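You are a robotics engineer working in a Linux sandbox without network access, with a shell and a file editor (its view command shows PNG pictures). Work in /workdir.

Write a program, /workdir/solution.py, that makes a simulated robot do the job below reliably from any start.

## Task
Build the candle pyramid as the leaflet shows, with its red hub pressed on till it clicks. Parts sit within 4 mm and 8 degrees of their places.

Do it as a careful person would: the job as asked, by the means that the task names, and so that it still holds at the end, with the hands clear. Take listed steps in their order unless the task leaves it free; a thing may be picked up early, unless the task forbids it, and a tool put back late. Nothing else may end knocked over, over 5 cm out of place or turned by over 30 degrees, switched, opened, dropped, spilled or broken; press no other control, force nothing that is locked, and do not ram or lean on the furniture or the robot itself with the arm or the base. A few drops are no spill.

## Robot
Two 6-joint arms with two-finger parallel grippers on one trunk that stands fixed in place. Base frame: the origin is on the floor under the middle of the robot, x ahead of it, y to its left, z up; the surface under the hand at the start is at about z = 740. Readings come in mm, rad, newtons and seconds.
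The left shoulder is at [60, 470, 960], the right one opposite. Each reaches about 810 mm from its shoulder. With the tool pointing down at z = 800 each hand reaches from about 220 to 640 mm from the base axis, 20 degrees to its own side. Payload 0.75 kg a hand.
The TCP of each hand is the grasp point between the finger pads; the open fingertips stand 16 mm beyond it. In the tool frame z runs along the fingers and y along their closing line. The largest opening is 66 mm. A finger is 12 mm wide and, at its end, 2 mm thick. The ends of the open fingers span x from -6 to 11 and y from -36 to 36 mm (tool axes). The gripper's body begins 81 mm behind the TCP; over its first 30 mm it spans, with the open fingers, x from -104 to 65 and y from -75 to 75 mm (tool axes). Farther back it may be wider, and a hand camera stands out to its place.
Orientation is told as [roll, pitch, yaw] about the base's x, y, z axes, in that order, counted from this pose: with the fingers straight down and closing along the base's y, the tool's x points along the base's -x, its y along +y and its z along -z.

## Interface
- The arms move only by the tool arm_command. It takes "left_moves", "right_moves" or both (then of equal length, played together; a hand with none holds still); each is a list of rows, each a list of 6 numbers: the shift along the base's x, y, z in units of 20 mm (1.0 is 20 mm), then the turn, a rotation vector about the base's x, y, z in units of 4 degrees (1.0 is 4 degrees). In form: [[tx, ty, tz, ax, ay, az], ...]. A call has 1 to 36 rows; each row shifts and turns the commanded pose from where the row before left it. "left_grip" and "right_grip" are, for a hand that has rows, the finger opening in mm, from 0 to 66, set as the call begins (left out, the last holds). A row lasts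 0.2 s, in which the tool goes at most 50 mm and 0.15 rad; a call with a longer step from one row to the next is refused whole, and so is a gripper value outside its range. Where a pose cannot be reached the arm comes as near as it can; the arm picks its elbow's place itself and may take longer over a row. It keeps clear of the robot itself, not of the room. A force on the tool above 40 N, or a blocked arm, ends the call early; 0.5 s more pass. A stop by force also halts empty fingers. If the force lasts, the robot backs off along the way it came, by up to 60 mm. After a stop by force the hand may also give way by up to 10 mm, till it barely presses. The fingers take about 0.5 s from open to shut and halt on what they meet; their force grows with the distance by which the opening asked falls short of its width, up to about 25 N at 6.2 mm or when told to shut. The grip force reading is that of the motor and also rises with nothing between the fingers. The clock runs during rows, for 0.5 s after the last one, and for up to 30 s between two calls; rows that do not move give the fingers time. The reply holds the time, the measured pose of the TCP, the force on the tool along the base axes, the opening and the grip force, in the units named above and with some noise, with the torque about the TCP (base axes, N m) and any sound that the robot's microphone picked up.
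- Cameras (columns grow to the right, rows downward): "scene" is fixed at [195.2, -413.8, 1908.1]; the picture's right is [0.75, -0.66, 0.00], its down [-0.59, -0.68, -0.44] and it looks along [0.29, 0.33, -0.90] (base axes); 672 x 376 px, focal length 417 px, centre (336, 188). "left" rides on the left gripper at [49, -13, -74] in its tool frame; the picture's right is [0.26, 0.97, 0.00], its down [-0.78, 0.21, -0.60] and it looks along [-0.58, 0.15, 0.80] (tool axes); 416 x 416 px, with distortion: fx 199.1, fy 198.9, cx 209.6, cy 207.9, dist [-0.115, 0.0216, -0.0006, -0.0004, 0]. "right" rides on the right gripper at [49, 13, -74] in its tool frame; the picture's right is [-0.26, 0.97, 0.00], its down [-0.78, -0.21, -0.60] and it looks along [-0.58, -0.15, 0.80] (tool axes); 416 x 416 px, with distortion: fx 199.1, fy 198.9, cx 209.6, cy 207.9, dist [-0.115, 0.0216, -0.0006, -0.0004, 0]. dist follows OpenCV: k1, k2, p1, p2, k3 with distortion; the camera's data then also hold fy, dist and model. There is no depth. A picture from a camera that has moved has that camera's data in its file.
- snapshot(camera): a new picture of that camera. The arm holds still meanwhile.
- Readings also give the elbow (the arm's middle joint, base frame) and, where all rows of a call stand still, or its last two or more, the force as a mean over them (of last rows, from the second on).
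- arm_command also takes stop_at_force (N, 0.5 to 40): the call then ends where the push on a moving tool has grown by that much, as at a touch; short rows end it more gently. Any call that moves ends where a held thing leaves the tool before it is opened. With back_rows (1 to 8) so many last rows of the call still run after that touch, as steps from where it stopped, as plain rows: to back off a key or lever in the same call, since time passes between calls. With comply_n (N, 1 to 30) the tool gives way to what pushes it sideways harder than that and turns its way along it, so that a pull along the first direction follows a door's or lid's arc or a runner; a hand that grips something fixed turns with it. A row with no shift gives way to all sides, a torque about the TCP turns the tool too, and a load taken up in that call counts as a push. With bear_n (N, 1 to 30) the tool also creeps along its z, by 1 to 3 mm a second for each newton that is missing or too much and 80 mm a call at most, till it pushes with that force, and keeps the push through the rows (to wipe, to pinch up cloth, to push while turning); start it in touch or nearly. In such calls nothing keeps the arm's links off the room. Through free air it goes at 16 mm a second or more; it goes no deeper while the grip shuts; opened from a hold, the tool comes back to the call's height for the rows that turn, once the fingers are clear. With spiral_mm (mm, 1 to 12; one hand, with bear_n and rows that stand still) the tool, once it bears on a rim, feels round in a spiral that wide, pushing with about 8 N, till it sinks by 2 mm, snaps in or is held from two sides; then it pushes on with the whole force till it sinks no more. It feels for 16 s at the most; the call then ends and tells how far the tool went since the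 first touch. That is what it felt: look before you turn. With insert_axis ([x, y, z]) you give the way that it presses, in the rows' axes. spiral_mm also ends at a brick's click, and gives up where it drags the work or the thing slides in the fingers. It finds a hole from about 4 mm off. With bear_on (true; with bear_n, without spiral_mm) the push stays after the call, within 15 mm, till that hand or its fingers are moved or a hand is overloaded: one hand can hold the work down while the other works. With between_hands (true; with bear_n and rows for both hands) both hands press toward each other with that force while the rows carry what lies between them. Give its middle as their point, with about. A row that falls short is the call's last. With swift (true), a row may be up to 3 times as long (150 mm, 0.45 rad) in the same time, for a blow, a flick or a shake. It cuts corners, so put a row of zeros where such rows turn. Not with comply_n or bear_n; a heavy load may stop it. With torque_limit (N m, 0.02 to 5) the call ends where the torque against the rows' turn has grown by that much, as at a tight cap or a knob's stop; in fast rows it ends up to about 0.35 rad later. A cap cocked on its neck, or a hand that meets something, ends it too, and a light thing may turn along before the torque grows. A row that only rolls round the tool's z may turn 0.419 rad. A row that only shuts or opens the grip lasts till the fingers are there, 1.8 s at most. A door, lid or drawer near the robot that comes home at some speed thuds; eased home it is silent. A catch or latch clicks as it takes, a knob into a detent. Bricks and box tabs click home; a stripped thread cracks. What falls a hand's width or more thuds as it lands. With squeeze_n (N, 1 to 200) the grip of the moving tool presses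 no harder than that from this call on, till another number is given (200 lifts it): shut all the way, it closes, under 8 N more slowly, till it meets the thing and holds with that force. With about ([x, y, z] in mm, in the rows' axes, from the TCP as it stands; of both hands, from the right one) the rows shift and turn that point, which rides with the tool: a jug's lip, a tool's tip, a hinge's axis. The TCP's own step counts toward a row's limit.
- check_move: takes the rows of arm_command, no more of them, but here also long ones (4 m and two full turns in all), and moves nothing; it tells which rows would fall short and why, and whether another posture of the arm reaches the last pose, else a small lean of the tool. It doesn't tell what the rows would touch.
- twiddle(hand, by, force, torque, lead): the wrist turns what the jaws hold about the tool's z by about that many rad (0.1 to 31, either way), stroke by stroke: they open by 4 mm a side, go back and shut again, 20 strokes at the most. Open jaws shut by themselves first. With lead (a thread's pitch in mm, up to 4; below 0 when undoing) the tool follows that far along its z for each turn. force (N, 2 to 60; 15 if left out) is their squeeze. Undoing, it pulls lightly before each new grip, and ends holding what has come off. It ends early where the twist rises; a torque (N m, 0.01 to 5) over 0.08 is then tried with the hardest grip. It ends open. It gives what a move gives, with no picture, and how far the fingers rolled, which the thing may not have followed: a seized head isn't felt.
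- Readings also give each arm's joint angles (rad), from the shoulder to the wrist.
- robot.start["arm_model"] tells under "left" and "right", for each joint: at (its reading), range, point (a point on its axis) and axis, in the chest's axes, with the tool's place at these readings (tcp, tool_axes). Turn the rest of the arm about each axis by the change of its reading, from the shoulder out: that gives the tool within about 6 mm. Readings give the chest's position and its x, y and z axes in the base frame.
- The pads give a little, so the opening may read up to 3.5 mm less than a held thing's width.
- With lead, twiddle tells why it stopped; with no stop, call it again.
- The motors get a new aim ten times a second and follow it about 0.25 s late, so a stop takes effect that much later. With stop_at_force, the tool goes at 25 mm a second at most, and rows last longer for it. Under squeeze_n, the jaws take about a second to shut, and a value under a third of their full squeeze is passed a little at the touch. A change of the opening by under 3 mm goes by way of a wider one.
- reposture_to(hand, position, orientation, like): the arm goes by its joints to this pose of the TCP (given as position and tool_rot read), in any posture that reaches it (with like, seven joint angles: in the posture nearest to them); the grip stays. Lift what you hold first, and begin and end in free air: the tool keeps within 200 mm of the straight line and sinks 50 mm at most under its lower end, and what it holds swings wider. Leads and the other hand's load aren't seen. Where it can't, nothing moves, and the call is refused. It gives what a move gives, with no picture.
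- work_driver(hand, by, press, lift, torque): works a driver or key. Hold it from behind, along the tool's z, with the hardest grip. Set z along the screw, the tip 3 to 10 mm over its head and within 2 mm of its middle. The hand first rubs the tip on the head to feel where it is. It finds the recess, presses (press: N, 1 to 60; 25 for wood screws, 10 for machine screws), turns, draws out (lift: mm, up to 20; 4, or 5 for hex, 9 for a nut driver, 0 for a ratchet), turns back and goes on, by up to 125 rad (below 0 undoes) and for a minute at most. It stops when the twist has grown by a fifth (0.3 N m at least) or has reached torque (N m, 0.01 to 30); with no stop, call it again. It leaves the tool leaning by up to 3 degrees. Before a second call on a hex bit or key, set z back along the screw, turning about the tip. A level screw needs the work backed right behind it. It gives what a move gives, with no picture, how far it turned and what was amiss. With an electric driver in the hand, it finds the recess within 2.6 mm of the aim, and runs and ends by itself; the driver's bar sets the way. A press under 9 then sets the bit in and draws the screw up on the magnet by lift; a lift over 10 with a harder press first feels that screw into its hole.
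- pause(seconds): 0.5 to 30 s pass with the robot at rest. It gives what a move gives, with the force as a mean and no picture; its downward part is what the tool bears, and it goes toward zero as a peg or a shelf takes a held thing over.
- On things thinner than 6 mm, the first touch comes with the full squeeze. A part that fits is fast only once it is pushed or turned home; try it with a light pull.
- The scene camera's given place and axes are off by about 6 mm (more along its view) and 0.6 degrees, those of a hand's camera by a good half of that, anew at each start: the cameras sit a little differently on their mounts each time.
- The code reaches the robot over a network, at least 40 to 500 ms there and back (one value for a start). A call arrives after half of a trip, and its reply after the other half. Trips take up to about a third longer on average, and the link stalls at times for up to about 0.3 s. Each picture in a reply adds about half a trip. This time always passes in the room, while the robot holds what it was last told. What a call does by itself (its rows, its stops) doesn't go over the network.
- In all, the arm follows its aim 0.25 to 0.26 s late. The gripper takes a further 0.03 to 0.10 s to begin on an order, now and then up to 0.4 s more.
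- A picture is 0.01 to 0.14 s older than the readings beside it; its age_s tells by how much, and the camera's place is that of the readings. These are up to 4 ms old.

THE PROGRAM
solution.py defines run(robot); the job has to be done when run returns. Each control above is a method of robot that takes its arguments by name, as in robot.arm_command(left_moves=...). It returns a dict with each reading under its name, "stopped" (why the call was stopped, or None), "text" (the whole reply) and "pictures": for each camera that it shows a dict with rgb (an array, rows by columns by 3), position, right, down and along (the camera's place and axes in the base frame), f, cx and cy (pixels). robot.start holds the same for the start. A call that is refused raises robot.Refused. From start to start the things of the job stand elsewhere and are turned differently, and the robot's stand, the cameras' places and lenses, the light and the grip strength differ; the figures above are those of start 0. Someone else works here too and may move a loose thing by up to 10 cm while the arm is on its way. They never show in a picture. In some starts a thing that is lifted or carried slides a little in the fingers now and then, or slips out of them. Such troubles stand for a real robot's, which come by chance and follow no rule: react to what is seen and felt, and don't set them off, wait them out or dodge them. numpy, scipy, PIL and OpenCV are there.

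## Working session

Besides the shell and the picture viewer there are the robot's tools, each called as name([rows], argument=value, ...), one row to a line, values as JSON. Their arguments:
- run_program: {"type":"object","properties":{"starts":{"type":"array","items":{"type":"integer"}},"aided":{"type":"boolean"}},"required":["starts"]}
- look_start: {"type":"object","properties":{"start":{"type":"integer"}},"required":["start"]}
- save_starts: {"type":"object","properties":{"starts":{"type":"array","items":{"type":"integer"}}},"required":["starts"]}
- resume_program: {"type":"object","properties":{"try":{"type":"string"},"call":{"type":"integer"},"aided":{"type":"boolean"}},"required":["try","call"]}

Start 0 reads:
time: 0.0
left_position: [394.1, 265.3, 1005.1]
left_tool_rot: [0.012, 0.016, -0.002]
left_wrist_force: [0.1, -0.8, 0.4]
left_wrist_torque: [-0.04, -0.01, 0.01]
left_width: 65.9
left_gripper_force: 0.0
left_joint angles: [0.55, 0.134, 0.0, 1.587, -0.002, 1.442, 0.548]
left_elbow: [144.7, 417.9, 1249.3]
right_position: [343.2, -76.7, 972.4]
right_tool_rot: [-0.017, 0.014, 0.005]
right_wrist_force: [-0.5, -0.3, 0.2]
right_wrist_torque: [-0.02, 0.02, 0.0]
right_width: 66.0
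right_gripper_force: 0.0
right_joint angles: [0.946, 0.476, 0.0, 1.185, 0.002, 1.503, 0.939]
right_elbow: [171.6, -316.4, 1200.1]
chest position: [0.0, -0.0, 960.2]
chest axes: [[1.0, -0.0002, 0.0], [0.0002, 1.0, 0.0], [0.0, 0.0, 1.0]]
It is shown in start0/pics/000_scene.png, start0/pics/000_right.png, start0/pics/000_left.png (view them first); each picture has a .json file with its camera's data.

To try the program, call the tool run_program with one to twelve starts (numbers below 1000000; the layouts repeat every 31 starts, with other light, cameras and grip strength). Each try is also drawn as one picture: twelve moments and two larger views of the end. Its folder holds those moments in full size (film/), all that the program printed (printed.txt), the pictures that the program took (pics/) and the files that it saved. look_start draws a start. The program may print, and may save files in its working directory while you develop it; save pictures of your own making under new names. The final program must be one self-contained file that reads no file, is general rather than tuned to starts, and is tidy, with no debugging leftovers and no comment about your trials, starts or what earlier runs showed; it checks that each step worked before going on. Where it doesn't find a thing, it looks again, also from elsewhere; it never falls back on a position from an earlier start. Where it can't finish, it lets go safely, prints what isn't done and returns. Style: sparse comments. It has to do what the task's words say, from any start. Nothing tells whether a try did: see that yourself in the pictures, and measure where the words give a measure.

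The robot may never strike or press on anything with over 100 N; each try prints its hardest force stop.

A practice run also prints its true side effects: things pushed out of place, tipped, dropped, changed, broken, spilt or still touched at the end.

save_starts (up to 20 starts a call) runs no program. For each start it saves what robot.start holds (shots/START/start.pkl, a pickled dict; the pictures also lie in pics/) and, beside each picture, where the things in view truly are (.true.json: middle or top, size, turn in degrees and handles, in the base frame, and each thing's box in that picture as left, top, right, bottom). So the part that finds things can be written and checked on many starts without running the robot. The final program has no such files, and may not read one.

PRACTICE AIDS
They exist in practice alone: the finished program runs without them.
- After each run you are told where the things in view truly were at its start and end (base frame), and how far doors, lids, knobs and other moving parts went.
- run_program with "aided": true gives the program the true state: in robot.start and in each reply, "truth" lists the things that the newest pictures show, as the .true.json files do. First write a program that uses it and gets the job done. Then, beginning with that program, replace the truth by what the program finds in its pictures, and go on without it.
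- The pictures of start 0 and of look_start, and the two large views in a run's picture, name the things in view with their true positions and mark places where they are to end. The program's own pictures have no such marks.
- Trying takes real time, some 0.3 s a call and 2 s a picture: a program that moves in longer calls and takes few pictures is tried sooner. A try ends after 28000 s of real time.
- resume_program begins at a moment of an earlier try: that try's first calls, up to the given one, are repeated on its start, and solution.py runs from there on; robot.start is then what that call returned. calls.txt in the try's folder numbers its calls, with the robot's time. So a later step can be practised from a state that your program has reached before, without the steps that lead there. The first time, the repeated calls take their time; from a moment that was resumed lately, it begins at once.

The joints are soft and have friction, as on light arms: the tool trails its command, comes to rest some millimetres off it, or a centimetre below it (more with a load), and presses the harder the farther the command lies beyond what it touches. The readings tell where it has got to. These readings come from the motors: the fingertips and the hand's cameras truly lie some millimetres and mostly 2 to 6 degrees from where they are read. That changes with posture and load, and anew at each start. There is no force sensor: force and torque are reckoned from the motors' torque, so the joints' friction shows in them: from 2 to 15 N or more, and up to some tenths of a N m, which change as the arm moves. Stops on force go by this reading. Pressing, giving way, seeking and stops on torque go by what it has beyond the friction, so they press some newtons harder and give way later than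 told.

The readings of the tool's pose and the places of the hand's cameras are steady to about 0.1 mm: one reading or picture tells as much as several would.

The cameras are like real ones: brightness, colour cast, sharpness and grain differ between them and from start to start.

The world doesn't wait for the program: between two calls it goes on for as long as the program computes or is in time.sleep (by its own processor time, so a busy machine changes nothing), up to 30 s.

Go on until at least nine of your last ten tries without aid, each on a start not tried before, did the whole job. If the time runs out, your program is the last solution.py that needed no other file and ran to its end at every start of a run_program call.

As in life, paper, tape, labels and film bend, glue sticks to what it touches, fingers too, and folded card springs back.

```bash
cd /workdir; ls -laR . | head -50; nproc; free -g
```

```text
.:
total 16
drwxr-xr-x  4 agent agent 4096 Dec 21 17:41 .
drwxr-xr-x 22 root  root  4096 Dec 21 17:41 ..
drwxr-xr-x  2 agent agent 4096 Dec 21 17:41 pics
drwxr-xr-x  3 agent agent 4096 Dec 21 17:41 start0

./pics:
total 8
drwxr-xr-x 2 agent agent 4096 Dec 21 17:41 .
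drwxr-xr-x 4 agent agent 4096 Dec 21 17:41 ..

./start0:
total 12
drwxr-xr-x 3 agent agent 4096 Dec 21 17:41 .
drwxr-xr-x 4 agent agent 4096 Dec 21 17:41 ..
drwxr-xr-x 2 agent agent 4096 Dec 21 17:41 pics

./start0/pics:
total 908
drwxr-xr-x 2 agent agent   4096 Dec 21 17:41 .
drwxr-xr-x 3 agent agent   4096 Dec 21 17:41 ..
-rw-r--r-- 1 agent agent    273 Jan  1  1970 000_left.json
-rw-r--r-- 1 agent agent 247309 Jan  1  1970 000_left.png
-rw-r--r-- 1 agent agent    276 Jan  1  1970 000_right.json
-rw-r--r-- 1 agent agent 234007 Jan  1  1970 000_right.png
-rw-r--r-- 1 agent agent    195 Jan  1  1970 000_scene.json
-rw-r--r-- 1 agent agent 418076 Jan  1  1970 000_scene.png
2
               total        used        free      shared  buff/cache   available
Mem:               3           0           3           0           0           3
Swap:              0           0           0
```

View /workdir/start0/pics/000_scene.png

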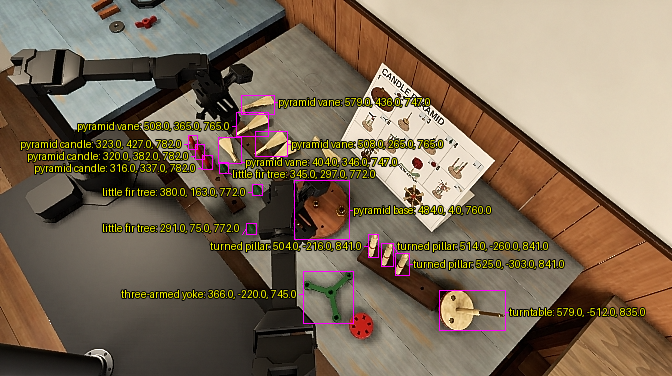

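View /workdir/start0/pics/000_right.png

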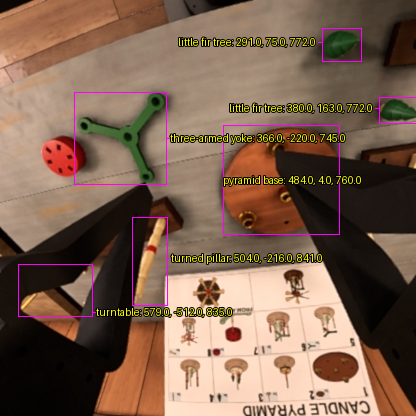

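View /workdir/start0/pics/000_left.png

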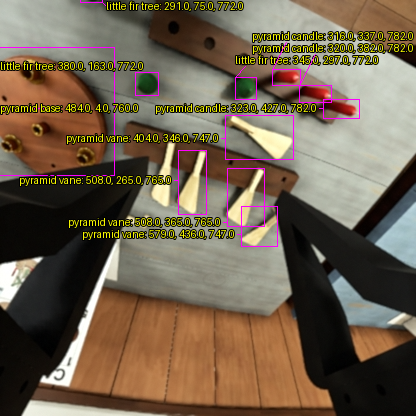

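save_starts(starts=[0,1,2,3,4,5,6,7,8,9,10,11,12,13,14,15,16,17,18,19])

```text
shots/0: start.pkl, pics/000_scene.true.json, pics/000_right.true.json, pics/000_left.true.json
shots/1: start.pkl, pics/000_scene.true.json, pics/000_right.true.json, pics/000_left.true.json
shots/2: start.pkl, pics/000_scene.true.json, pics/000_right.true.json, pics/000_left.true.json
shots/3: start.pkl, pics/000_scene.true.json, pics/000_right.true.json, pics/000_left.true.json
shots/4: start.pkl, pics/000_scene.true.json, pics/000_right.true.json, pics/000_left.true.json
shots/5: start.pkl, pics/000_scene.true.json, pics/000_right.true.json, pics/000_left.true.json
shots/6: start.pkl, pics/000_scene.true.json, pics/000_right.true.json, pics/000_left.true.json
shots/7: start.pkl, pics/000_scene.true.json, pics/000_right.true.json, pics/000_left.true.json
shots/8: start.pkl, pics/000_scene.true.json, pics/000_right.true.json, pics/000_left.true.json
shots/9: start.pkl, pics/000_scene.true.json, pics/000_right.true.json, pics/000_left.true.json
shots/10: start.pkl, pics/000_scene.true.json, pics/000_right.true.json, pics/000_left.true.json
shots/11: start.pkl, pics/000_scene.true.json, pics/000_right.true.json, pics/000_left.true.json
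shots/12: start.pkl, pics/000_scene.true.json, pics/000_right.true.json, pics/000_left.true.json
shots/13: start.pkl, pics/000_scene.true.json, pics/000_right.true.json, pics/000_left.true.json
shots/14: start.pkl, pics/000_scene.true.json, pics/000_right.true.json, pics/000_left.true.json
shots/15: start.pkl, pics/000_scene.true.json, pics/000_right.true.json, pics/000_left.true.json
shots/16: start.pkl, pics/000_scene.true.json, pics/000_right.true.json, pics/000_left.true.json
shots/17: start.pkl, pics/000_scene.true.json, pics/000_right.true.json, pics/000_left.true.json
shots/18: start.pkl, pics/000_scene.true.json, pics/000_right.true.json, pics/000_left.true.json
shots/19: start.pkl, pics/000_scene.true.json, pics/000_right.true.json, pics/000_left.true.json
```

```bash
cd /workdir; cat start0/pics/*.json; python3 -c "import sys,cv2,scipy,numpy,PIL;print(sys.version,cv2.__version__,scipy.__version__,numpy.__version__,PIL.__version__)"; pip list 2>/dev/null; which gcc g++ cc
```

```text
{"position": [347.4, 251.5, 1079.2], "right": [-0.2546, 0.9669, 0.0149], "down": [0.7858, 0.1978, 0.586], "along": [0.5637, 0.1609, -0.8102], "f": 199.1, "cx": 209.6, "cy": 207.9, "fy": 198.9, "dist": [-0.115, 0.0216, -0.0006, -0.0004, 0], "model": "radial", "age_s": 0.04}{"position": [294.5, -62.6, 1047.3], "right": [0.2499, 0.968, -0.0213], "down": [0.7851, -0.1896, 0.5895], "along": [0.5666, -0.1641, -0.8074], "f": 199.1, "cx": 209.6, "cy": 207.9, "fy": 198.9, "dist": [-0.115, 0.0216, -0.0006, -0.0004, 0], "model": "radial", "age_s": 0.044}{"position": [195.2, -413.8, 1908.1], "right": [0.7549, -0.6559, 0.0], "down": [-0.5883, -0.6771, -0.4422], "along": [0.29, 0.3338, -0.8969], "f": 417.4, "cx": 336.0, "cy": 188.0, "age_s": 0.037}3.13.15 (main, Aug  5 2026, 12:25:43) [GCC 15.3.0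] 4.12.0 1.16.1 2.3.5 12.3.0which: no gcc in (/usr/local/sbin:/usr/local/bin:/usr/sbin:/usr/bin:/sbin:/bin)
which: no g++ in (/usr/local/sbin:/usr/local/bin:/usr/sbin:/usr/bin:/sbin:/bin)
which: no cc in (/usr/local/sbin:/usr/local/bin:/usr/sbin:/usr/bin:/sbin:/bin)
```

```bash
cd /workdir; ls -R shots/0; cat shots/0/pics/000_scene.true.json; echo; python3 -c "
import pickle
s=pickle.load(open('shots/0/start.pkl','rb'))
for k,v in s.items():
    if k=='pictures':
        for c,p in v.items(): print(c,{a:(b.shape if a=='rgb' else b) for a,b in p.items()})
    else: print(k,':',v)
"
```

```text
shots/0:
pics
start.pkl

shots/0/pics:
000_left.json
000_left.png
000_left.true.json
000_right.json
000_right.png
000_right.true.json
000_scene.json
000_scene.png
000_scene.true.json
{"time_s": 0.0, "things": [{"name": "pyramid base", "centre": [484.0, 4.0, 760.0], "size": [200.0, 200.0, 40.0], "yaw": -85.0, "tilt": 0, "foot_top_z": [740.0, 780.0], "box": [294, 180, 349, 239]}, {"name": "turntable", "centre": [579.0, -512.0, 835.0], "size": [104.0, 104.0, 208.0], "yaw": 41.0, "tilt": 25, "foot_top_z": [711.0, 959.0], "box": [439, 290, 505, 330]}, {"name": "little fir tree", "centre": [380.0, 163.0, 772.0], "size": [28.0, 28.0, 64.0], "yaw": -178.0, "tilt": 0, "foot_top_z": [740.0, 804.0], "box": [252, 184, 262, 195]}, {"name": "pyramid candle", "centre": [323.0, 427.0, 782.0], "size": [14.0, 14.0, 75.0], "yaw": -94.0, "tilt": 0, "foot_top_z": [745.0, 820.0], "box": [188, 135, 197, 149]}, {"name": "little fir tree", "centre": [345.0, 297.0, 772.0], "size": [28.0, 28.0, 64.0], "yaw": -118.0, "tilt": 0, "foot_top_z": [740.0, 804.0], "box": [219, 162, 228, 173]}, {"name": "pyramid candle", "centre": [320.0, 382.0, 782.0], "size": [14.0, 14.0, 75.0], "yaw": -94.0, "tilt": 0, "foot_top_z":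 [745.0, 820.0], "box": [195, 144, 204, 159]}, {"name": "little fir tree", "centre": [291.0, 75.0, 772.0], "size": [28.0, 28.0, 64.0], "yaw": 111.0, "tilt": 0, "foot_top_z": [740.0, 804.0], "box": [246, 223, 256, 234]}, {"name": "pyramid candle", "centre": [316.0, 337.0, 782.0], "size": [14.0, 14.0, 75.0], "yaw": -94.0, "tilt": 0, "foot_top_z": [745.0, 820.0], "box": [202, 155, 212, 169]}, {"name": "turned pillar", "centre": [504.0, -216.0, 841.0], "size": [16.0, 16.0, 174.0], "yaw": -76.0, "tilt": 0, "foot_top_z": [754.0, 928.0], "box": [368, 234, 378, 257]}, {"name": "turned pillar", "centre": [514.0, -260.0, 841.0], "size": [16.0, 16.0, 174.0], "yaw": -76.0, "tilt": 0, "foot_top_z": [754.0, 928.0], "box": [381, 243, 393, 266]}, {"name": "turned pillar", "centre": [525.0, -303.0, 841.0], "size": [16.0, 16.0, 174.0], "yaw": -76.0, "tilt": 0, "foot_top_z": [754.0, 928.0], "box": [395, 253, 409, 275]}, {"name": "three-armed yoke", "centre": [366.0, -220.0, 745.0], "size": [145.0, 128.0, 10.0], "yaw": -88.0, "tilt": 0, "foot_top_z": [740.0, 750.0], "box": [303, 271, 353, 323]}, {"name": "pyramid vane", "centre": [579.0, 436.0, 747.0], "size": [116.0, 36.0, 35.0], "yaw": -12.0, "tilt": 36, "foot_top_z": [713.0, 781.0], "box": [241, 95, 274, 114]}, {"name": "pyramid vane", "centre": [508.0, 365.0, 765.0], "size": [116.0, 36.0, 35.0], "yaw": 0.0, "tilt": 2, "foot_top_z": [746.0, 784.0], "box": [236, 112, 268, 136]}, {"name": "pyramid vane", "centre": [404.0, 346.0, 747.0], "size": [116.0, 36.0, 35.0], "yaw": 79.0, "tilt": 36, "foot_top_z": [713.0, 781.0], "box": [218, 137, 241, 163]}, {"name": "pyramid vane", "centre": [508.0, 265.0, 765.0], "size": [116.0, 36.0, 35.0], "yaw": 0.0, "tilt": 2, "foot_top_z": [746.0, 784.0], "box": [255, 131, 287, 156]}]}
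stopped : None
text : time: 0.0
left_position: [394.1, 265.3, 1005.1]
left_tool_rot: [0.012, 0.016, -0.002]
left_wrist_force: [0.1, -0.8, 0.4]
left_wrist_torque: [-0.04, -0.01, 0.01]
left_width: 65.9
left_gripper_force: 0.0
left_joint angles: [0.55, 0.134, 0.0, 1.587, -0.002, 1.442, 0.548]
left_elbow: [144.7, 417.9, 1249.3]
right_position: [343.2, -76.7, 972.4]
right_tool_rot: [-0.017, 0.014, 0.005]
right_wrist_force: [-0.5, -0.3, 0.2]
right_wrist_torque: [-0.02, 0.02, 0.0]
right_width: 66.0
right_gripper_force: 0.0
right_joint angles: [0.946, 0.476, 0.0, 1.185, 0.002, 1.503, 0.939]
right_elbow: [171.6, -316.4, 1200.1]
chest position: [0.0, -0.0, 960.2]
chest axes: [[1.0, -0.0002, 0.0], [0.0002, 1.0, 0.0], [0.0, 0.0, 1.0]]
time : 0.0
left_position : [394.1, 265.3, 1005.1]
left_tool_rot : [0.012, 0.016, -0.002]
left_wrist_force : [0.1, -0.8, 0.4]
left_wrist_torque : [-0.04, -0.01, 0.01]
left_width : 65.9
left_gripper_force : 0.0
left_joint angles : [0.55, 0.134, 0.0, 1.587, -0.002, 1.442, 0.548]
left_elbow : [144.7, 417.9, 1249.3]
right_position : [343.2, -76.7, 972.4]
right_tool_rot : [-0.017, 0.014, 0.005]
right_wrist_force : [-0.5, -0.3, 0.2]
right_wrist_torque : [-0.02, 0.02, 0.0]
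right_width : 66.0
right_gripper_force : 0.0
right_joint angles : [0.946, 0.476, 0.0, 1.185, 0.002, 1.503, 0.939]
right_elbow : [171.6, -316.4, 1200.1]
chest position : [0.0, -0.0, 960.2]
chest axes : [[1.0, -0.0002, 0.0], [0.0002, 1.0, 0.0], [0.0, 0.0, 1.0]]
scene {'position': array([ 195.2, -413.8, 1908.1]), 'right': array([ 0.7549, -0.6559,  0.    ]), 'down': array([-0.5883, -0.6771, -0.4422]), 'along': array([ 0.29  ,  0.3338, -0.8969]), 'f': 417.4, 'cx': 336.0, 'cy': 188.0, 'age_s': 0.037, 'rgb': (376, 672, 3)}
right {'position': array([ 294.5,  -62.6, 1047.3]), 'right': array([ 0.2499,  0.968 , -0.0213]), 'down': array([ 0.7851, -0.1896,  0.5895]), 'along': array([ 0.5666, -0.1641, -0.8074]), 'f': 199.1, 'cx': 209.6, 'cy': 207.9, 'fy': 198.9, 'dist': array([-0.115 ,  0.0216, -0.0006, -0.0004,  0.    ]), 'model': 'radial', 'age_s': 0.044, 'rgb': (416, 416, 3)}
left {'position': array([ 347.4,  251.5, 1079.2]), 'right': array([-0.2546,  0.9669,  0.0149]), 'down': array([0.7858, 0.1978, 0.586 ]), 'along': array([ 0.5637,  0.1609, -0.8102]), 'f': 199.1, 'cx': 209.6, 'cy': 207.9, 'fy': 198.9, 'dist': array([-0.115 ,  0.0216, -0.0006, -0.0004,  0.    ]), 'model': 'radial', 'age_s': 0.04, 'rgb': (416, 416, 3)}
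arm_model : {'left': {'at': [0.5503, 0.13404, 0.0, 1.58581, -0.00175, 1.44217, 0.54838], 'range': [[-3.05433, 3.05433], [-1.81514, 1.22173], [0.0, 0.0], [0.03491, 3.10669], [-3.05433, 3.05433], [-1.8326, 2.19911], [-3.05433, 3.05433]], 'point': [[60.0, 470.0, -48.0], [60.0, 470.0, 0.0], [60.0, 470.0, 0.0], [144.5, 418.2, 289.3], [313.1, 314.8, 259.6], [397.4, 263.1, 244.8], [395.6, 264.3, 140.0]], 'axis': [[0.0, 0.0, -1.0], [0.5229, 0.8524, 0.0], [0.0, 0.0, 0.0], [0.5229, 0.8524, 0.0], [-0.8429, 0.5171, 0.1486], [0.5231, 0.8523, 0.0017], [0.0167, -0.0122, 0.9998]], 'slides': [False, False, False, False, False, False, False], 'tcp': [394.1, 265.5, 45.1], 'tool_axes': [[-0.9999, 0.0011, 0.0159], [0.0013, 0.9999, 0.0121], [-0.0159, 0.0122, -0.9998]]}, 'right': {'at': [0.94649, 0.47578, 0.0, 1.18578, 0.00122, 1.50203, 0.93951], 'range': [[-3.05433, 3.05433], [-1.81514, 1.22173], [0.0, 0.0], [0.03491, 3.10669], [-3.05433, 3.05433], [-1.8326, 2.19911], [-3.05433, 3.05433]], 'point': [[60.0, -470.0, -48.1], [60.0, -470.0, 0.0], [60.0, -470.0, 0.0], [171.3, -315.6, 239.4], [287.7, -154.0, 221.3], [345.9, -73.2, 212.2], [344.4, -75.0, 107.5]], 'axis': [[0.0, 0.0, 1.0], [-0.8114, 0.5845, 0.0], [0.0, 0.0, 0.0], [-0.8114, 0.5845, 0.0], [0.5821, 0.808, -0.0907], [-0.8113, 0.5846, 0.0012], [-0.0139, -0.0172, -0.9998]], 'slides': [False, False, False, False, False, False, False], 'tcp': [343.2, -76.6, 12.5], 'tool_axes': [[-0.9999, -0.006, 0.0132], [-0.0062, 0.9998, -0.0171], [-0.0131, -0.0172, -0.9998]]}}
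```

save_starts(starts=[20,21,22,23,24,25,26,27,28,29,30])

```text
shots/20: start.pkl, pics/000_scene.true.json, pics/000_right.true.json, pics/000_left.true.json
shots/21: start.pkl, pics/000_scene.true.json, pics/000_right.true.json, pics/000_left.true.json
shots/22: start.pkl, pics/000_scene.true.json, pics/000_right.true.json, pics/000_left.true.json
shots/23: start.pkl, pics/000_scene.true.json, pics/000_right.true.json, pics/000_left.true.json
shots/24: start.pkl, pics/000_scene.true.json, pics/000_right.true.json, pics/000_left.true.json
shots/25: start.pkl, pics/000_scene.true.json, pics/000_right.true.json, pics/000_left.true.json
shots/26: start.pkl, pics/000_scene.true.json, pics/000_right.true.json, pics/000_left.true.json
shots/27: start.pkl, pics/000_scene.true.json, pics/000_right.true.json, pics/000_left.true.json
shots/28: start.pkl, pics/000_scene.true.json, pics/000_right.true.json, pics/000_left.true.json
shots/29: start.pkl, pics/000_scene.true.json, pics/000_right.true.json, pics/000_left.true.json
shots/30: start.pkl, pics/000_scene.true.json, pics/000_right.true.json, pics/000_left.true.json
```

```bash
cd /workdir; mkdir -p v; cat > mont.py <<'E'
import sys,cv2,numpy as np
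def mont(files,out,cols,scale=1.0,crop=None):
    ims=[]
    for f in files:
        im=cv2.imread(f) if isinstance(f,str) else f
        if crop: im=im[crop[1]:crop[3],crop[0]:crop[2]]
        if scale!=1: im=cv2.resize(im,None,fx=scale,fy=scale,interpolation=cv2.INTER_CUBIC)
        ims.append(im)
    h=max(i.shape[0] for i in ims); w=max(i.shape[1] for i in ims)
    rows=(len(ims)+cols-1)//cols
    M=np.zeros((rows*h,cols*w,3),np.uint8)
    for k,i in enumerate(ims): M[k//cols*h:k//cols*h+i.shape[0],k%cols*w:k%cols*w+i.shape[1]]=i
    cv2.imwrite(out,M)
if __name__=='__main__':
    mont(sys.argv[4:],sys.argv[1],int(sys.argv[2]),float(sys.argv[3]))
E
python3 mont.py v/a.png 3 1 shots/{0,1,2,3,4,5,6,7,8,9,10,11}/pics/000_scene.png
python3 mont.py v/b.png 1 2.5 shots/0/pics/000_scene.png
```

```text
(no output)
```

View /workdir/v/a.png

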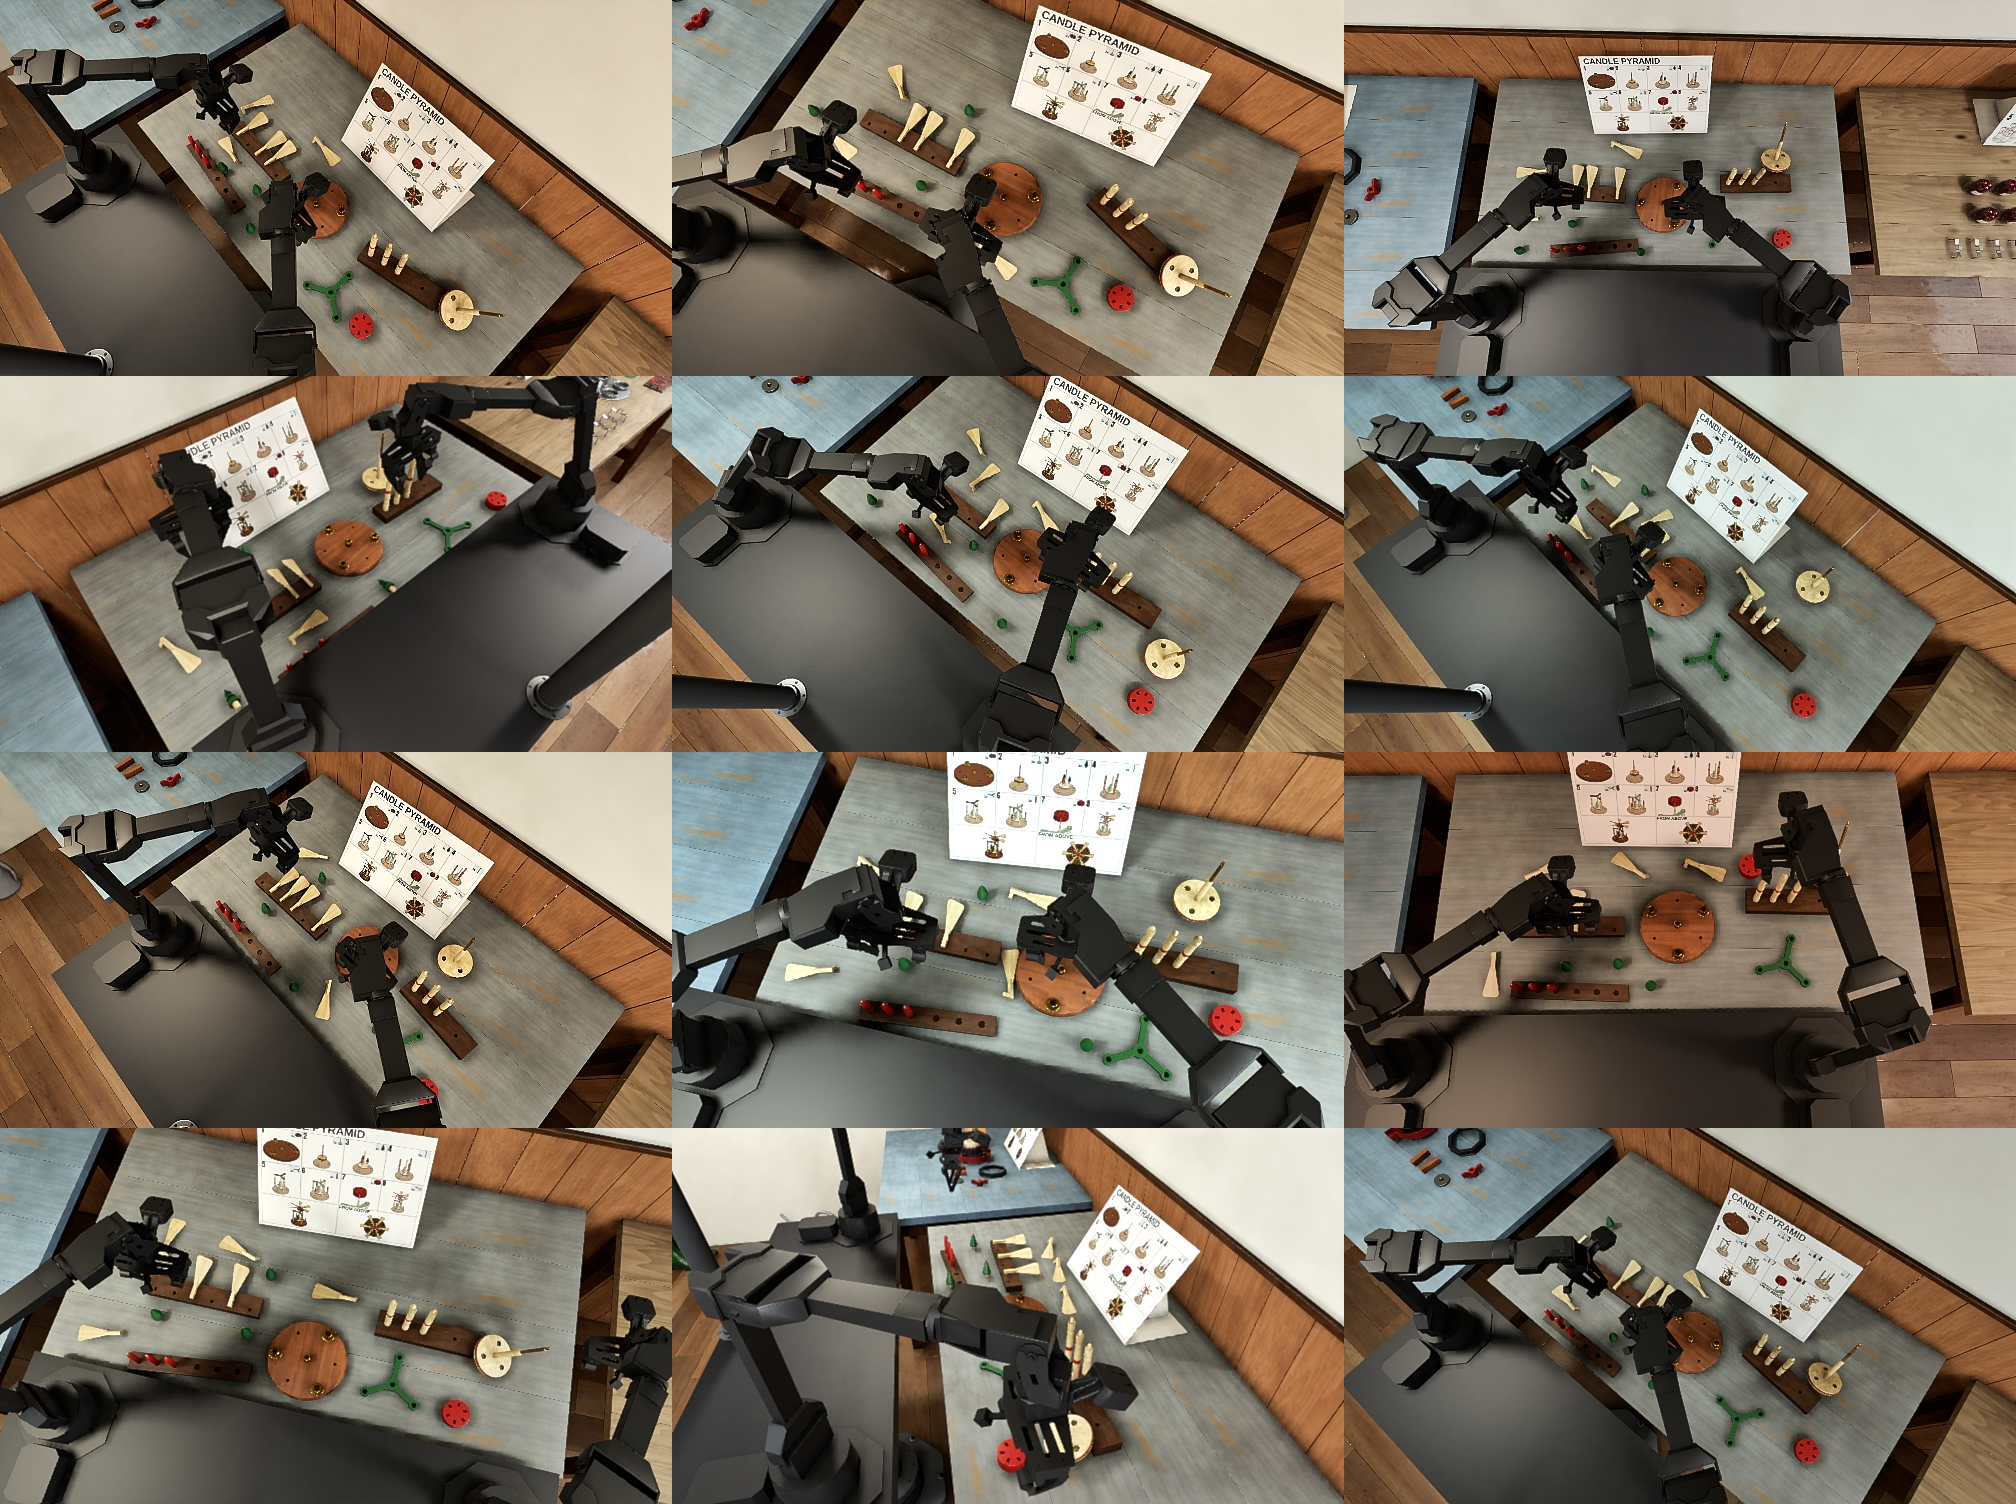

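View /workdir/v/b.png

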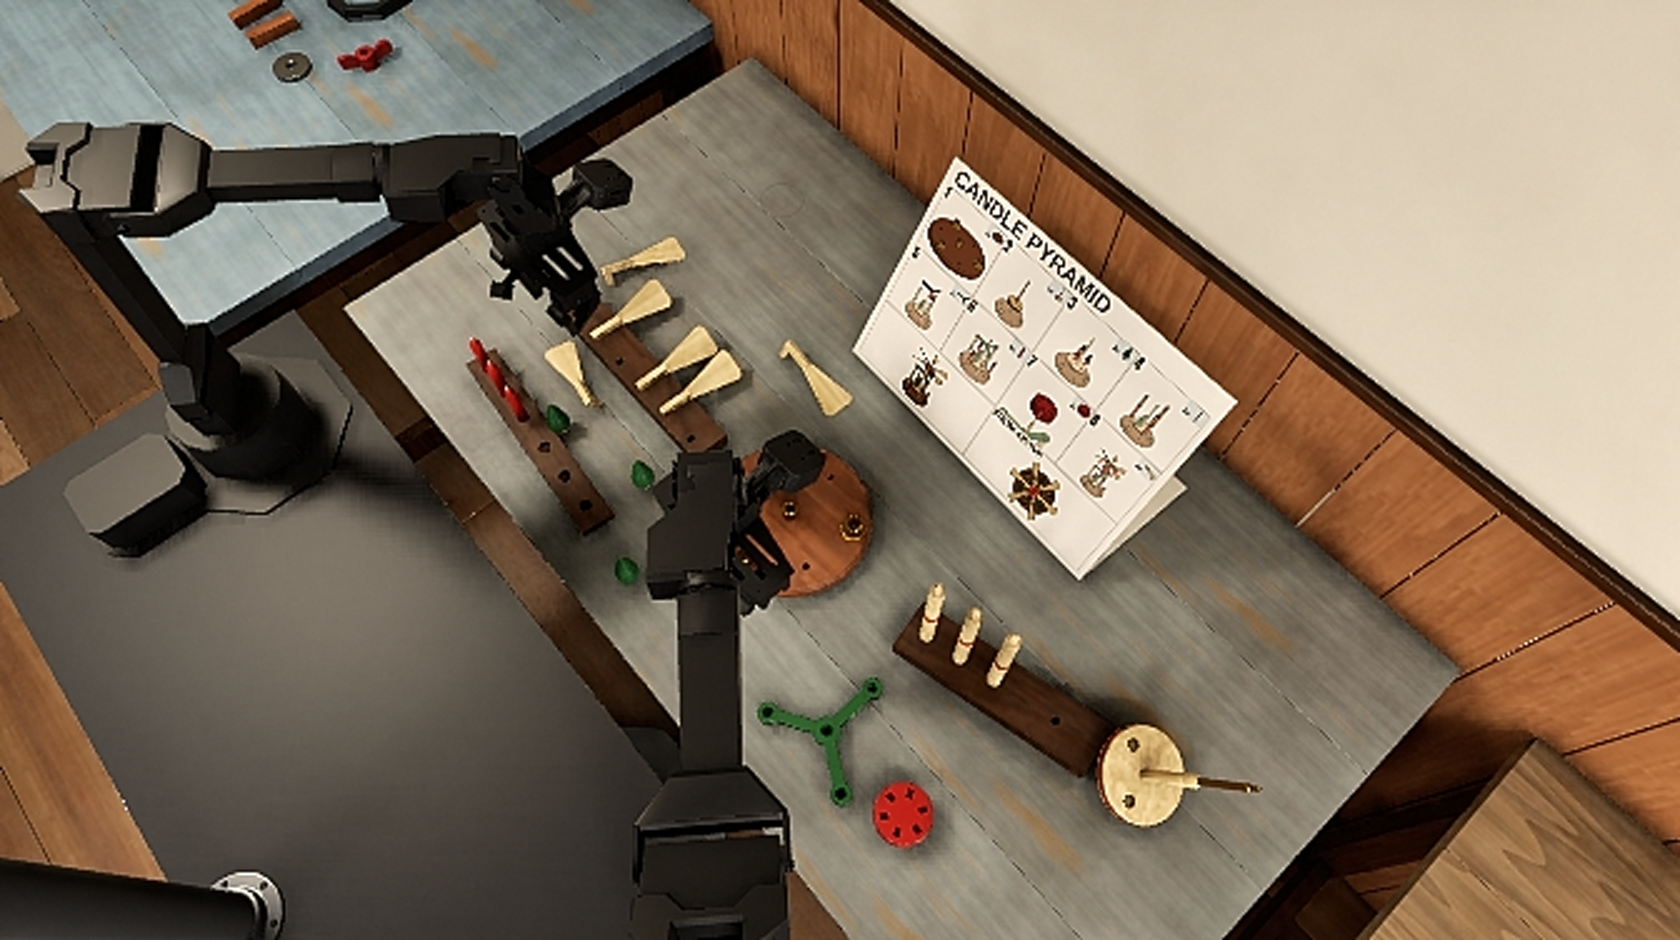

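```bash
cd /workdir; cat > lay.py <<'E'
import json,pickle,sys
def things(s):
    T=[]
    for c in ['scene','left','right']:
        for t in json.load(open(f'shots/{s}/pics/000_{c}.true.json'))['things']:
            if not any(u['name']==t['name'] and u.get('centre')==t.get('centre') for u in T): T.append(t)
    return T
if __name__=='__main__':
  for s in range(31):
    st=pickle.load(open(f'shots/{s}/start.pkl','rb'))
    print('---',s,'cam',st['pictures']['scene']['position'].round(),'f',st['pictures']['scene']['f'],'L',st['left_position'],'R',st['right_position'],'sh',st['arm_model']['left']['point'][1],st['chest position'])
    T=things(s)
    for n in sorted(set(t['name'] for t in T)):
        print('  ',n.split()[-1],' '.join('(%d,%d,%d y%d t%d)'%(*t['centre'],t['yaw'],t['tilt']) for t in T if t['name']==n and 'centre' in t))
E
python3 lay.py > lay.txt; head -90 lay.txt; cat shots/*/pics/*.true.json | grep -o '"name": "[^"]*"' | sort | uniq -c;  cat shots/*/pics/*.true.json | grep -o '"[a-z_]*":' | sort | uniq -c
```

```text
--- 0 cam [ 195. -414. 1908.] f 417.4 L [394.1, 265.3, 1005.1] R [343.2, -76.7, 972.4] sh [60.0, 470.0, 0.0] [0.0, -0.0, 960.2]
   tree (380,163,772 y-178 t0) (345,297,772 y-118 t0) (291,75,772 y111 t0)
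   base (484,4,760 y-85 t0)
   candle (323,427,782 y-94 t0) (320,382,782 y-94 t0) (316,337,782 y-94 t0)
   vane (579,436,747 y-12 t36) (508,365,765 y0 t2) (404,346,747 y79 t36) (508,265,765 y0 t2)
   yoke (366,-220,745 y-88 t0)
   pillar (504,-216,841 y-76 t0) (514,-260,841 y-76 t0) (525,-303,841 y-76 t0)
   turntable (579,-512,835 y41 t25)
--- 1 cam [ 263. -247. 1968.] f 475.5 L [314.2, 163.4, 1084.1] R [332.6, -117.6, 1037.5] sh [60.0, 470.0, 0.0] [-0.0, -0.1, 959.9]
   tree (426,103,772 y-95 t0) (465,467,772 y-122 t0) (669,97,772 y8 t0)
   base (501,-103,760 y-88 t0)
   candle (345,272,782 y-87 t0) (348,227,782 y-87 t0) (350,182,782 y-87 t0)
   vane (423,370,747 y-106 t36) (654,314,747 y46 t36) (558,215,765 y0 t2) (558,165,765 y0 t2)
   yoke (396,-342,745 y-96 t0)
   pillar (614,-334,841 y-108 t0) (601,-377,841 y-108 t0) (587,-420,841 y-108 t0)
   turntable (526,-612,835 y169 t25)
--- 2 cam [ 159.  -99. 1982.] f 355.9 L [356.5, 218.4, 1023.8] R [323.0, -142.5, 1041.3] sh [60.0, 470.0, 0.0] [-0.1, 0.2, 960.0]
   tree (332,262,772 y38 t0) (240,22,772 y70 t0) (238,432,772 y-64 t0)
   base (409,-51,760 y177 t0)
   candle (239,307,782 y-85 t0) (244,262,782 y-85 t0) (248,217,782 y-85 t0)
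   vane (523,428,747 y93 t36) (346,437,747 y94 t36) (483,259,765 y-3 t2) (481,209,765 y-3 t2)
   yoke (335,-269,745 y-175 t0)
   pillar (488,-278,841 y-88 t0) (489,-323,841 y-88 t0) (490,-368,841 y-88 t0)
   turntable (607,-449,835 y32 t25)
--- 3 cam [-138.  517. 1663.] f 406.2 L [433.7, 374.9, 1023.7] R [283.3, -55.9, 1036.5] sh [60.0, 470.0, 0.0] [-0.0, -0.1, 960.0]
   tree (238,12,751 y-83 t103) (562,247,772 y144 t0) (243,493,751 y132 t103)
   base (403,3,760 y97 t0)
   candle (197,360,782 y-90 t0) (197,315,782 y-90 t0) (197,270,782 y-90 t0)
   vane (409,424,765 y0 t2) (420,534,747 y-165 t36) (409,324,765 y0 t2) (275,252,747 y-85 t36)
   yoke (276,-264,745 y-78 t0)
   pillar (434,-175,841 y-91 t0) (433,-220,841 y-91 t0) (432,-265,841 y-91 t0)
   turntable (544,-250,844 y-53 t0)
--- 4 cam [ 122. -430. 1883.] f 409.6 L [352.4, 13.9, 970.7] R [409.6, -343.0, 1045.0] sh [60.0, 470.0, 0.0] [0.2, -0.0, 959.9]
   tree (310,286,772 y73 t0) (278,-268,772 y-30 t0) (400,-53,772 y25 t0)
   base (468,-200,760 y-90 t0)
   candle (299,132,782 y-95 t0) (295,87,782 y-95 t0) (291,42,782 y-95 t0)
   vane (411,320,747 y21 t36) (686,187,747 y59 t36) (600,83,747 y-5 t36) (385,66,747 y61 t36)
   yoke (376,-446,745 y119 t0)
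   pillar (546,-362,841 y-85 t0) (550,-407,841 y-85 t0) (553,-452,841 y-85 t0)
   turntable (485,-661,844 y-109 t0)
--- 5 cam [ 154. -400. 1864.] f 362.4 L [265.6, 116.4, 1086.4] R [260.7, -126.6, 1076.9] sh [60.0, 470.0, 0.0] [-0.1, 0.1, 959.8]
   tree (245,-181,772 y-114 t0) (449,360,772 y12 t0) (582,190,772 y129 t0)
   base (409,-133,760 y-88 t0)
   candle (235,262,782 y-92 t0) (233,217,782 y-92 t0) (232,172,782 y-92 t0)
   vane (531,349,747 y-80 t36) (330,250,747 y83 t36) (458,165,765 y0 t2) (535,82,747 y-17 t36)
   yoke (306,-353,745 y53 t0)
   pillar (488,-340,841 y-90 t0) (488,-385,841 y-90 t0) (488,-430,841 y-90 t0)
   turntable (702,-449,844 y121 t0)
--- 6 cam [ 134. -180. 1803.] f 358.8 L [390.2, 305.9, 1053.2] R [348.3, -43.5, 971.2] sh [60.0, 470.0, 0.0] [-0.0, -0.1, 960.0]
   tree (236,119,772 y65 t0) (342,379,772 y-160 t0) (553,335,772 y147 t0)
   base (466,39,760 y93 t0)
   candle (241,474,782 y-92 t0) (239,429,782 y-92 t0) (238,384,782 y-92 t0)
   vane (604,435,747 y115 t36) (451,414,765 y1 t2) (452,364,765 y1 t2) (453,314,765 y1 t2)
   yoke (331,-188,745 y7 t0)
   pillar (486,-133,841 y-96 t0) (481,-178,841 y-96 t0) (476,-223,841 y-96 t0)
   turntable (637,-161,844 y94 t0)
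--- 7 cam [  25. -133. 1854.] f 516.5 L [268.1, 109.9, 1082.6] R [319.6, -151.0, 1050.2] sh [60.0, 470.0, 0.0] [-0.1, 0.0, 959.9]
   tree (553,62,772 y-52 t0) (344,190,772 y90 t0) (257,-237,772 y-68 t0)
   base (405,-153,760 y-92 t0)
   candle (228,233,782 y-84 t0) (233,188,782 y-84 t0) (237,144,782 y-84 t0)
   vane (558,332,747 y-117 t36) (458,215,765 y0 t2) (287,399,747 y103 t36) (458,115,765 y0 t2)
   yoke (289,-351,745 y-92 t0)
   pillar (475,-309,841 y-90 t0) (474,-354,841 y-90 t0) (474,-399,841 y-90 t0)
   turntable (640,-427,844 y15 t0)
--- 8 cam [  38. -151. 1935.] f 469.0 L [344.5, 73.8, 971.5] R [415.8, -367.0, 1079.4] sh [60.0, 470.0, 0.0] [-0.0, 0.0, 960.0]
   tree (309,138,772 y114 t0) (257,-81,772 y36 t0) (315,3,772 y30 t0)
   base (418,-150,760 y-90 t0)
   candle (253,252,782 y-93 t0) (250,207,782 y-93 t0) (248,163,782 y-93 t0)
   vane (583,213,747 y-63 t36) (293,332,747 y178 t36) (458,165,765 y0 t2) (458,115,765 y0 t2)
   yoke (310,-415,745 y14 t0)
   pillar (487,-360,841 y-92 t0) (485,-405,841 y-92 t0) (484,-450,841 y-92 t0)
   turntable (582,-564,835 y146 t25)
--- 9 cam [  60. -138. 1957.] f 503.1 L [349.3, 278.3, 1044.4] R [390.7, -615.4, 961.6] sh [60.0, 470.0, 0.0] [0.1, -0.2, 959.9]
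   tree (510,138,772 y107 t0) (340,389,772 y154 t0) (345,157,772 y-43 t0)
   base (316,-6,760 y-178 t0)
   candle (220,397,782 y-83 t0) (225,352,782 y-83 t0) (230,307,782 y-83 t0)
   vane (560,430,747 y-4 t36) (567,242,747 y69 t36) (458,315,765 y0 t2) (500,-34,747 y86 t36)
   yoke (321,-224,745 y-93 t0)
   pillar (449,-180,841 y-91 t0) (448,-225,841 y-91 t0) (447,-270,841 y-91 t0)
   turntable (421,-478,835 y-39 t25)
--- 10 cam [ 304. -920. 1524.] f 430.8 L [369.8, 268.6, 1060.9] R [383.4, -635.0, 1049.0] sh [60.0, 470.0, 0.0] [0.0, 0.1, 960.1]
   tree (454,251,772 y147 t0) (435,442,772 y-19 t0) (332,217,772 y44 t0)
   base (498,12,760 y-85 t0)
   candle (338,414,782 y-83 t0) (343,369,782 y-83 t0) (349,325,782 y-83 t0)
   vane (562,425,765 y0 t2) (697,377,747 y-113 t36) (563,325,765 y0 t2) (666,65,747 y-98 t36)
   yoke (433,-221,745 y168 t0)
   pillar (577,-232,841 y-84 t0) (581,-276,841 y-84 t0) (586,-321,841 y-84 t0)
   turntable (490,-423,835 y132 t25)
--- 11 cam [ 190. -267. 1899.] f 386.9 L [368.7, 196.3, 1012.7] R [347.8, -55.1, 1031.5] sh [60.0, 470.0, 0.0] [-0.1, 0.2, 960.0]
   tree (311,-60,772 y-80 t0) (642,421,772 y-47 t0) (346,127,772 y-46 t0)
    279 "name": "little fir tree"
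     93 "name": "pyramid base"
    279 "name": "pyramid candle"
    372 "name": "pyramid vane"
     93 "name": "three-armed yoke"
    279 "name": "turned pillar"
     93 "name": "turntable"
   1035 "box":
   1488 "centre":
   1488 "foot_top_z":
   1488 "name":
   1488 "size":
     93 "things":
   1488 "tilt":
     93 "time_s":
   1488 "yaw":
```

```bash
cd /workdir; cat > lay2.py <<'E'
from lay import *
import numpy as np,cv2
from mont import mont
ims=[]
for s in range(31):
    T=things(s)
    im=np.full((300,660,3),230,np.uint8)
    def P(x,y): return (int(330-y*0.42),int(370-x*0.42))
    for t in T:
        x,y,z=t['centre']; n=t['name'].split()[-1]; a=np.radians(t['yaw'])
        if n=='base': cv2.circle(im,P(x,y),42,(30,60,140),-1); cv2.line(im,P(x,y),P(x+100*np.cos(a),y+100*np.sin(a)),(0,0,0),1)
        if n=='tree': cv2.circle(im,P(x,y),6,(0,140,0),-1 if t['tilt']<5 else 2)
        if n=='candle': cv2.circle(im,P(x,y),3,(0,0,220),-1 if t['tilt']<5 else 1)
        if n=='pillar': cv2.circle(im,P(x,y),4,(0,150,200),-1 if t['tilt']<5 else 1)
        if n=='yoke': cv2.circle(im,P(x,y),32,(0,140,0),1)
        if n=='turntable': cv2.circle(im,P(x,y),22,(0,150,200),-1 if t['tilt']<5 else 2)
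        if n=='vane': cv2.arrowedLine(im,P(x-58*np.cos(a),y-58*np.sin(a)),P(x+58*np.cos(a),y+58*np.sin(a)),(200,100,0) if t['tilt']<5 else (200,0,200),2)
    for yy in (470,-470): cv2.circle(im,P(60,yy),int(0.42*600),(150,150,150),1)
    cv2.putText(im,str(s),(5,20),0,0.7,(0,0,0),2); cv2.rectangle(im,(0,0),(659,299),(0,0,0))
    ims.append(im)
mont(ims,'v/a.png',4,0.75)
from collections import defaultdict
D=defaultdict(list)
for s in range(31):
    for t in things(s): D[(t['name'],t['tilt'],tuple(t['size']),t['centre'][2])].append(t['centre'][:2]+[t['yaw']])
for k in sorted(D):
    a=np.array(D[k]); print(k,len(a),a.min(0),a.max(0))
print([ (t['yaw']) for s in range(31) for t in things(s) if t['name']=='pyramid base'])
E
python3 lay2.py; grep -o 'sh \[.*' lay.txt | sort | uniq -c | head -40
```

```text
('little fir tree', 0, (28.0, 28.0, 64.0), 772.0) 89 [ 218. -268. -178.] [669. 541. 154.]
('little fir tree', 0, (28.0, 28.0, 64.0), 777.0) 2 [206. 208. -91.] [254. 213. -78.]
('little fir tree', 103, (28.0, 28.0, 64.0), 751.0) 2 [238.  12. -83.] [243. 493. 132.]
('pyramid base', 0, (200.0, 200.0, 40.0), 760.0) 31 [ 316. -200. -178.] [585.  42. 177.]
('pyramid candle', 0, (14.0, 14.0, 75.0), 782.0) 93 [196.  42. -95.] [350. 474. -78.]
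('pyramid vane', 2, (116.0, 36.0, 35.0), 765.0) 51 [399. 115.  -3.] [563. 425.   2.]
('pyramid vane', 19, (116.0, 36.0, 35.0), 756.0) 1 [444. 409. 140.] [444. 409. 140.]
('pyramid vane', 30, (116.0, 36.0, 35.0), 759.0) 1 [ 489.  448. -150.] [ 489.  448. -150.]
('pyramid vane', 36, (116.0, 36.0, 35.0), 747.0) 70 [ 275.  -34. -165.] [713. 552. 178.]
('pyramid vane', 37, (116.0, 36.0, 35.0), 747.0) 1 [359. 199.  73.] [359. 199.  73.]
('three-armed yoke', 0, (145.0, 128.0, 10.0), 745.0) 31 [ 260. -513. -175.] [ 433. -173.  174.]
('turned pillar', 0, (16.0, 16.0, 174.0), 841.0) 93 [ 405. -462. -114.] [ 632. -133.  -76.]
('turntable', 0, (104.0, 104.0, 208.0), 844.0) 18 [ 243. -661. -167.] [702. -82. 159.]
('turntable', 25, (104.0, 104.0, 208.0), 835.0) 13 [ 421. -696. -180.] [ 731. -423.  169.]
[-85.0, -88.0, 177.0, 97.0, -90.0, -88.0, 93.0, -92.0, -90.0, -178.0, -85.0, -90.0, -95.0, -88.0, -91.0, -92.0, -83.0, 1.0, -90.0, -89.0, 93.0, 172.0, -88.0, -91.0, 91.0, -82.0, -87.0, -88.0, -91.0, -95.0, 1.0]
      1 sh [60.0, 470.0, 0.0] [-0.0, -0.0, 960.1]
      1 sh [60.0, 470.0, 0.0] [-0.0, -0.1, 959.9]
      3 sh [60.0, 470.0, 0.0] [-0.0, -0.1, 960.0]
      1 sh [60.0, 470.0, 0.0] [-0.0, -0.1, 960.1]
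      1 sh [60.0, 470.0, 0.0] [-0.0, 0.0, 960.0]
      1 sh [60.0, 470.0, 0.0] [-0.0, 0.1, 960.2]
      1 sh [60.0, 470.0, 0.0] [-0.1, -0.0, 959.8]
      1 sh [60.0, 470.0, 0.0] [-0.1, -0.0, 960.0]
      1 sh [60.0, 470.0, 0.0] [-0.1, -0.1, 960.1]
      1 sh [60.0, 470.0, 0.0] [-0.1, 0.0, 959.9]
      1 sh [60.0, 470.0, 0.0] [-0.1, 0.1, 959.8]
      2 sh [60.0, 470.0, 0.0] [-0.1, 0.2, 960.0]
      1 sh [60.0, 470.0, 0.0] [-0.2, 0.0, 960.0]
      1 sh [60.0, 470.0, 0.0] [0.0, -0.0, 960.0]
      1 sh [60.0, 470.0, 0.0] [0.0, -0.0, 960.1]
      1 sh [60.0, 470.0, 0.0] [0.0, -0.0, 960.2]
      1 sh [60.0, 470.0, 0.0] [0.0, -0.1, 960.0]
      2 sh [60.0, 470.0, 0.0] [0.0, 0.1, 960.1]
      1 sh [60.0, 470.0, 0.0] [0.0, 0.2, 960.1]
      1 sh [60.0, 470.0, 0.0] [0.1, -0.0, 960.0]
      1 sh [60.0, 470.0, 0.0] [0.1, -0.1, 959.9]
      1 sh [60.0, 470.0, 0.0] [0.1, -0.1, 960.1]
      1 sh [60.0, 470.0, 0.0] [0.1, -0.2, 959.9]
      1 sh [60.0, 470.0, 0.0] [0.1, 0.0, 959.8]
      1 sh [60.0, 470.0, 0.0] [0.1, 0.2, 960.0]
      1 sh [60.0, 470.0, 0.0] [0.2, -0.0, 959.9]
      1 sh [60.0, 470.0, 0.0] [0.2, -0.0, 960.0]
```

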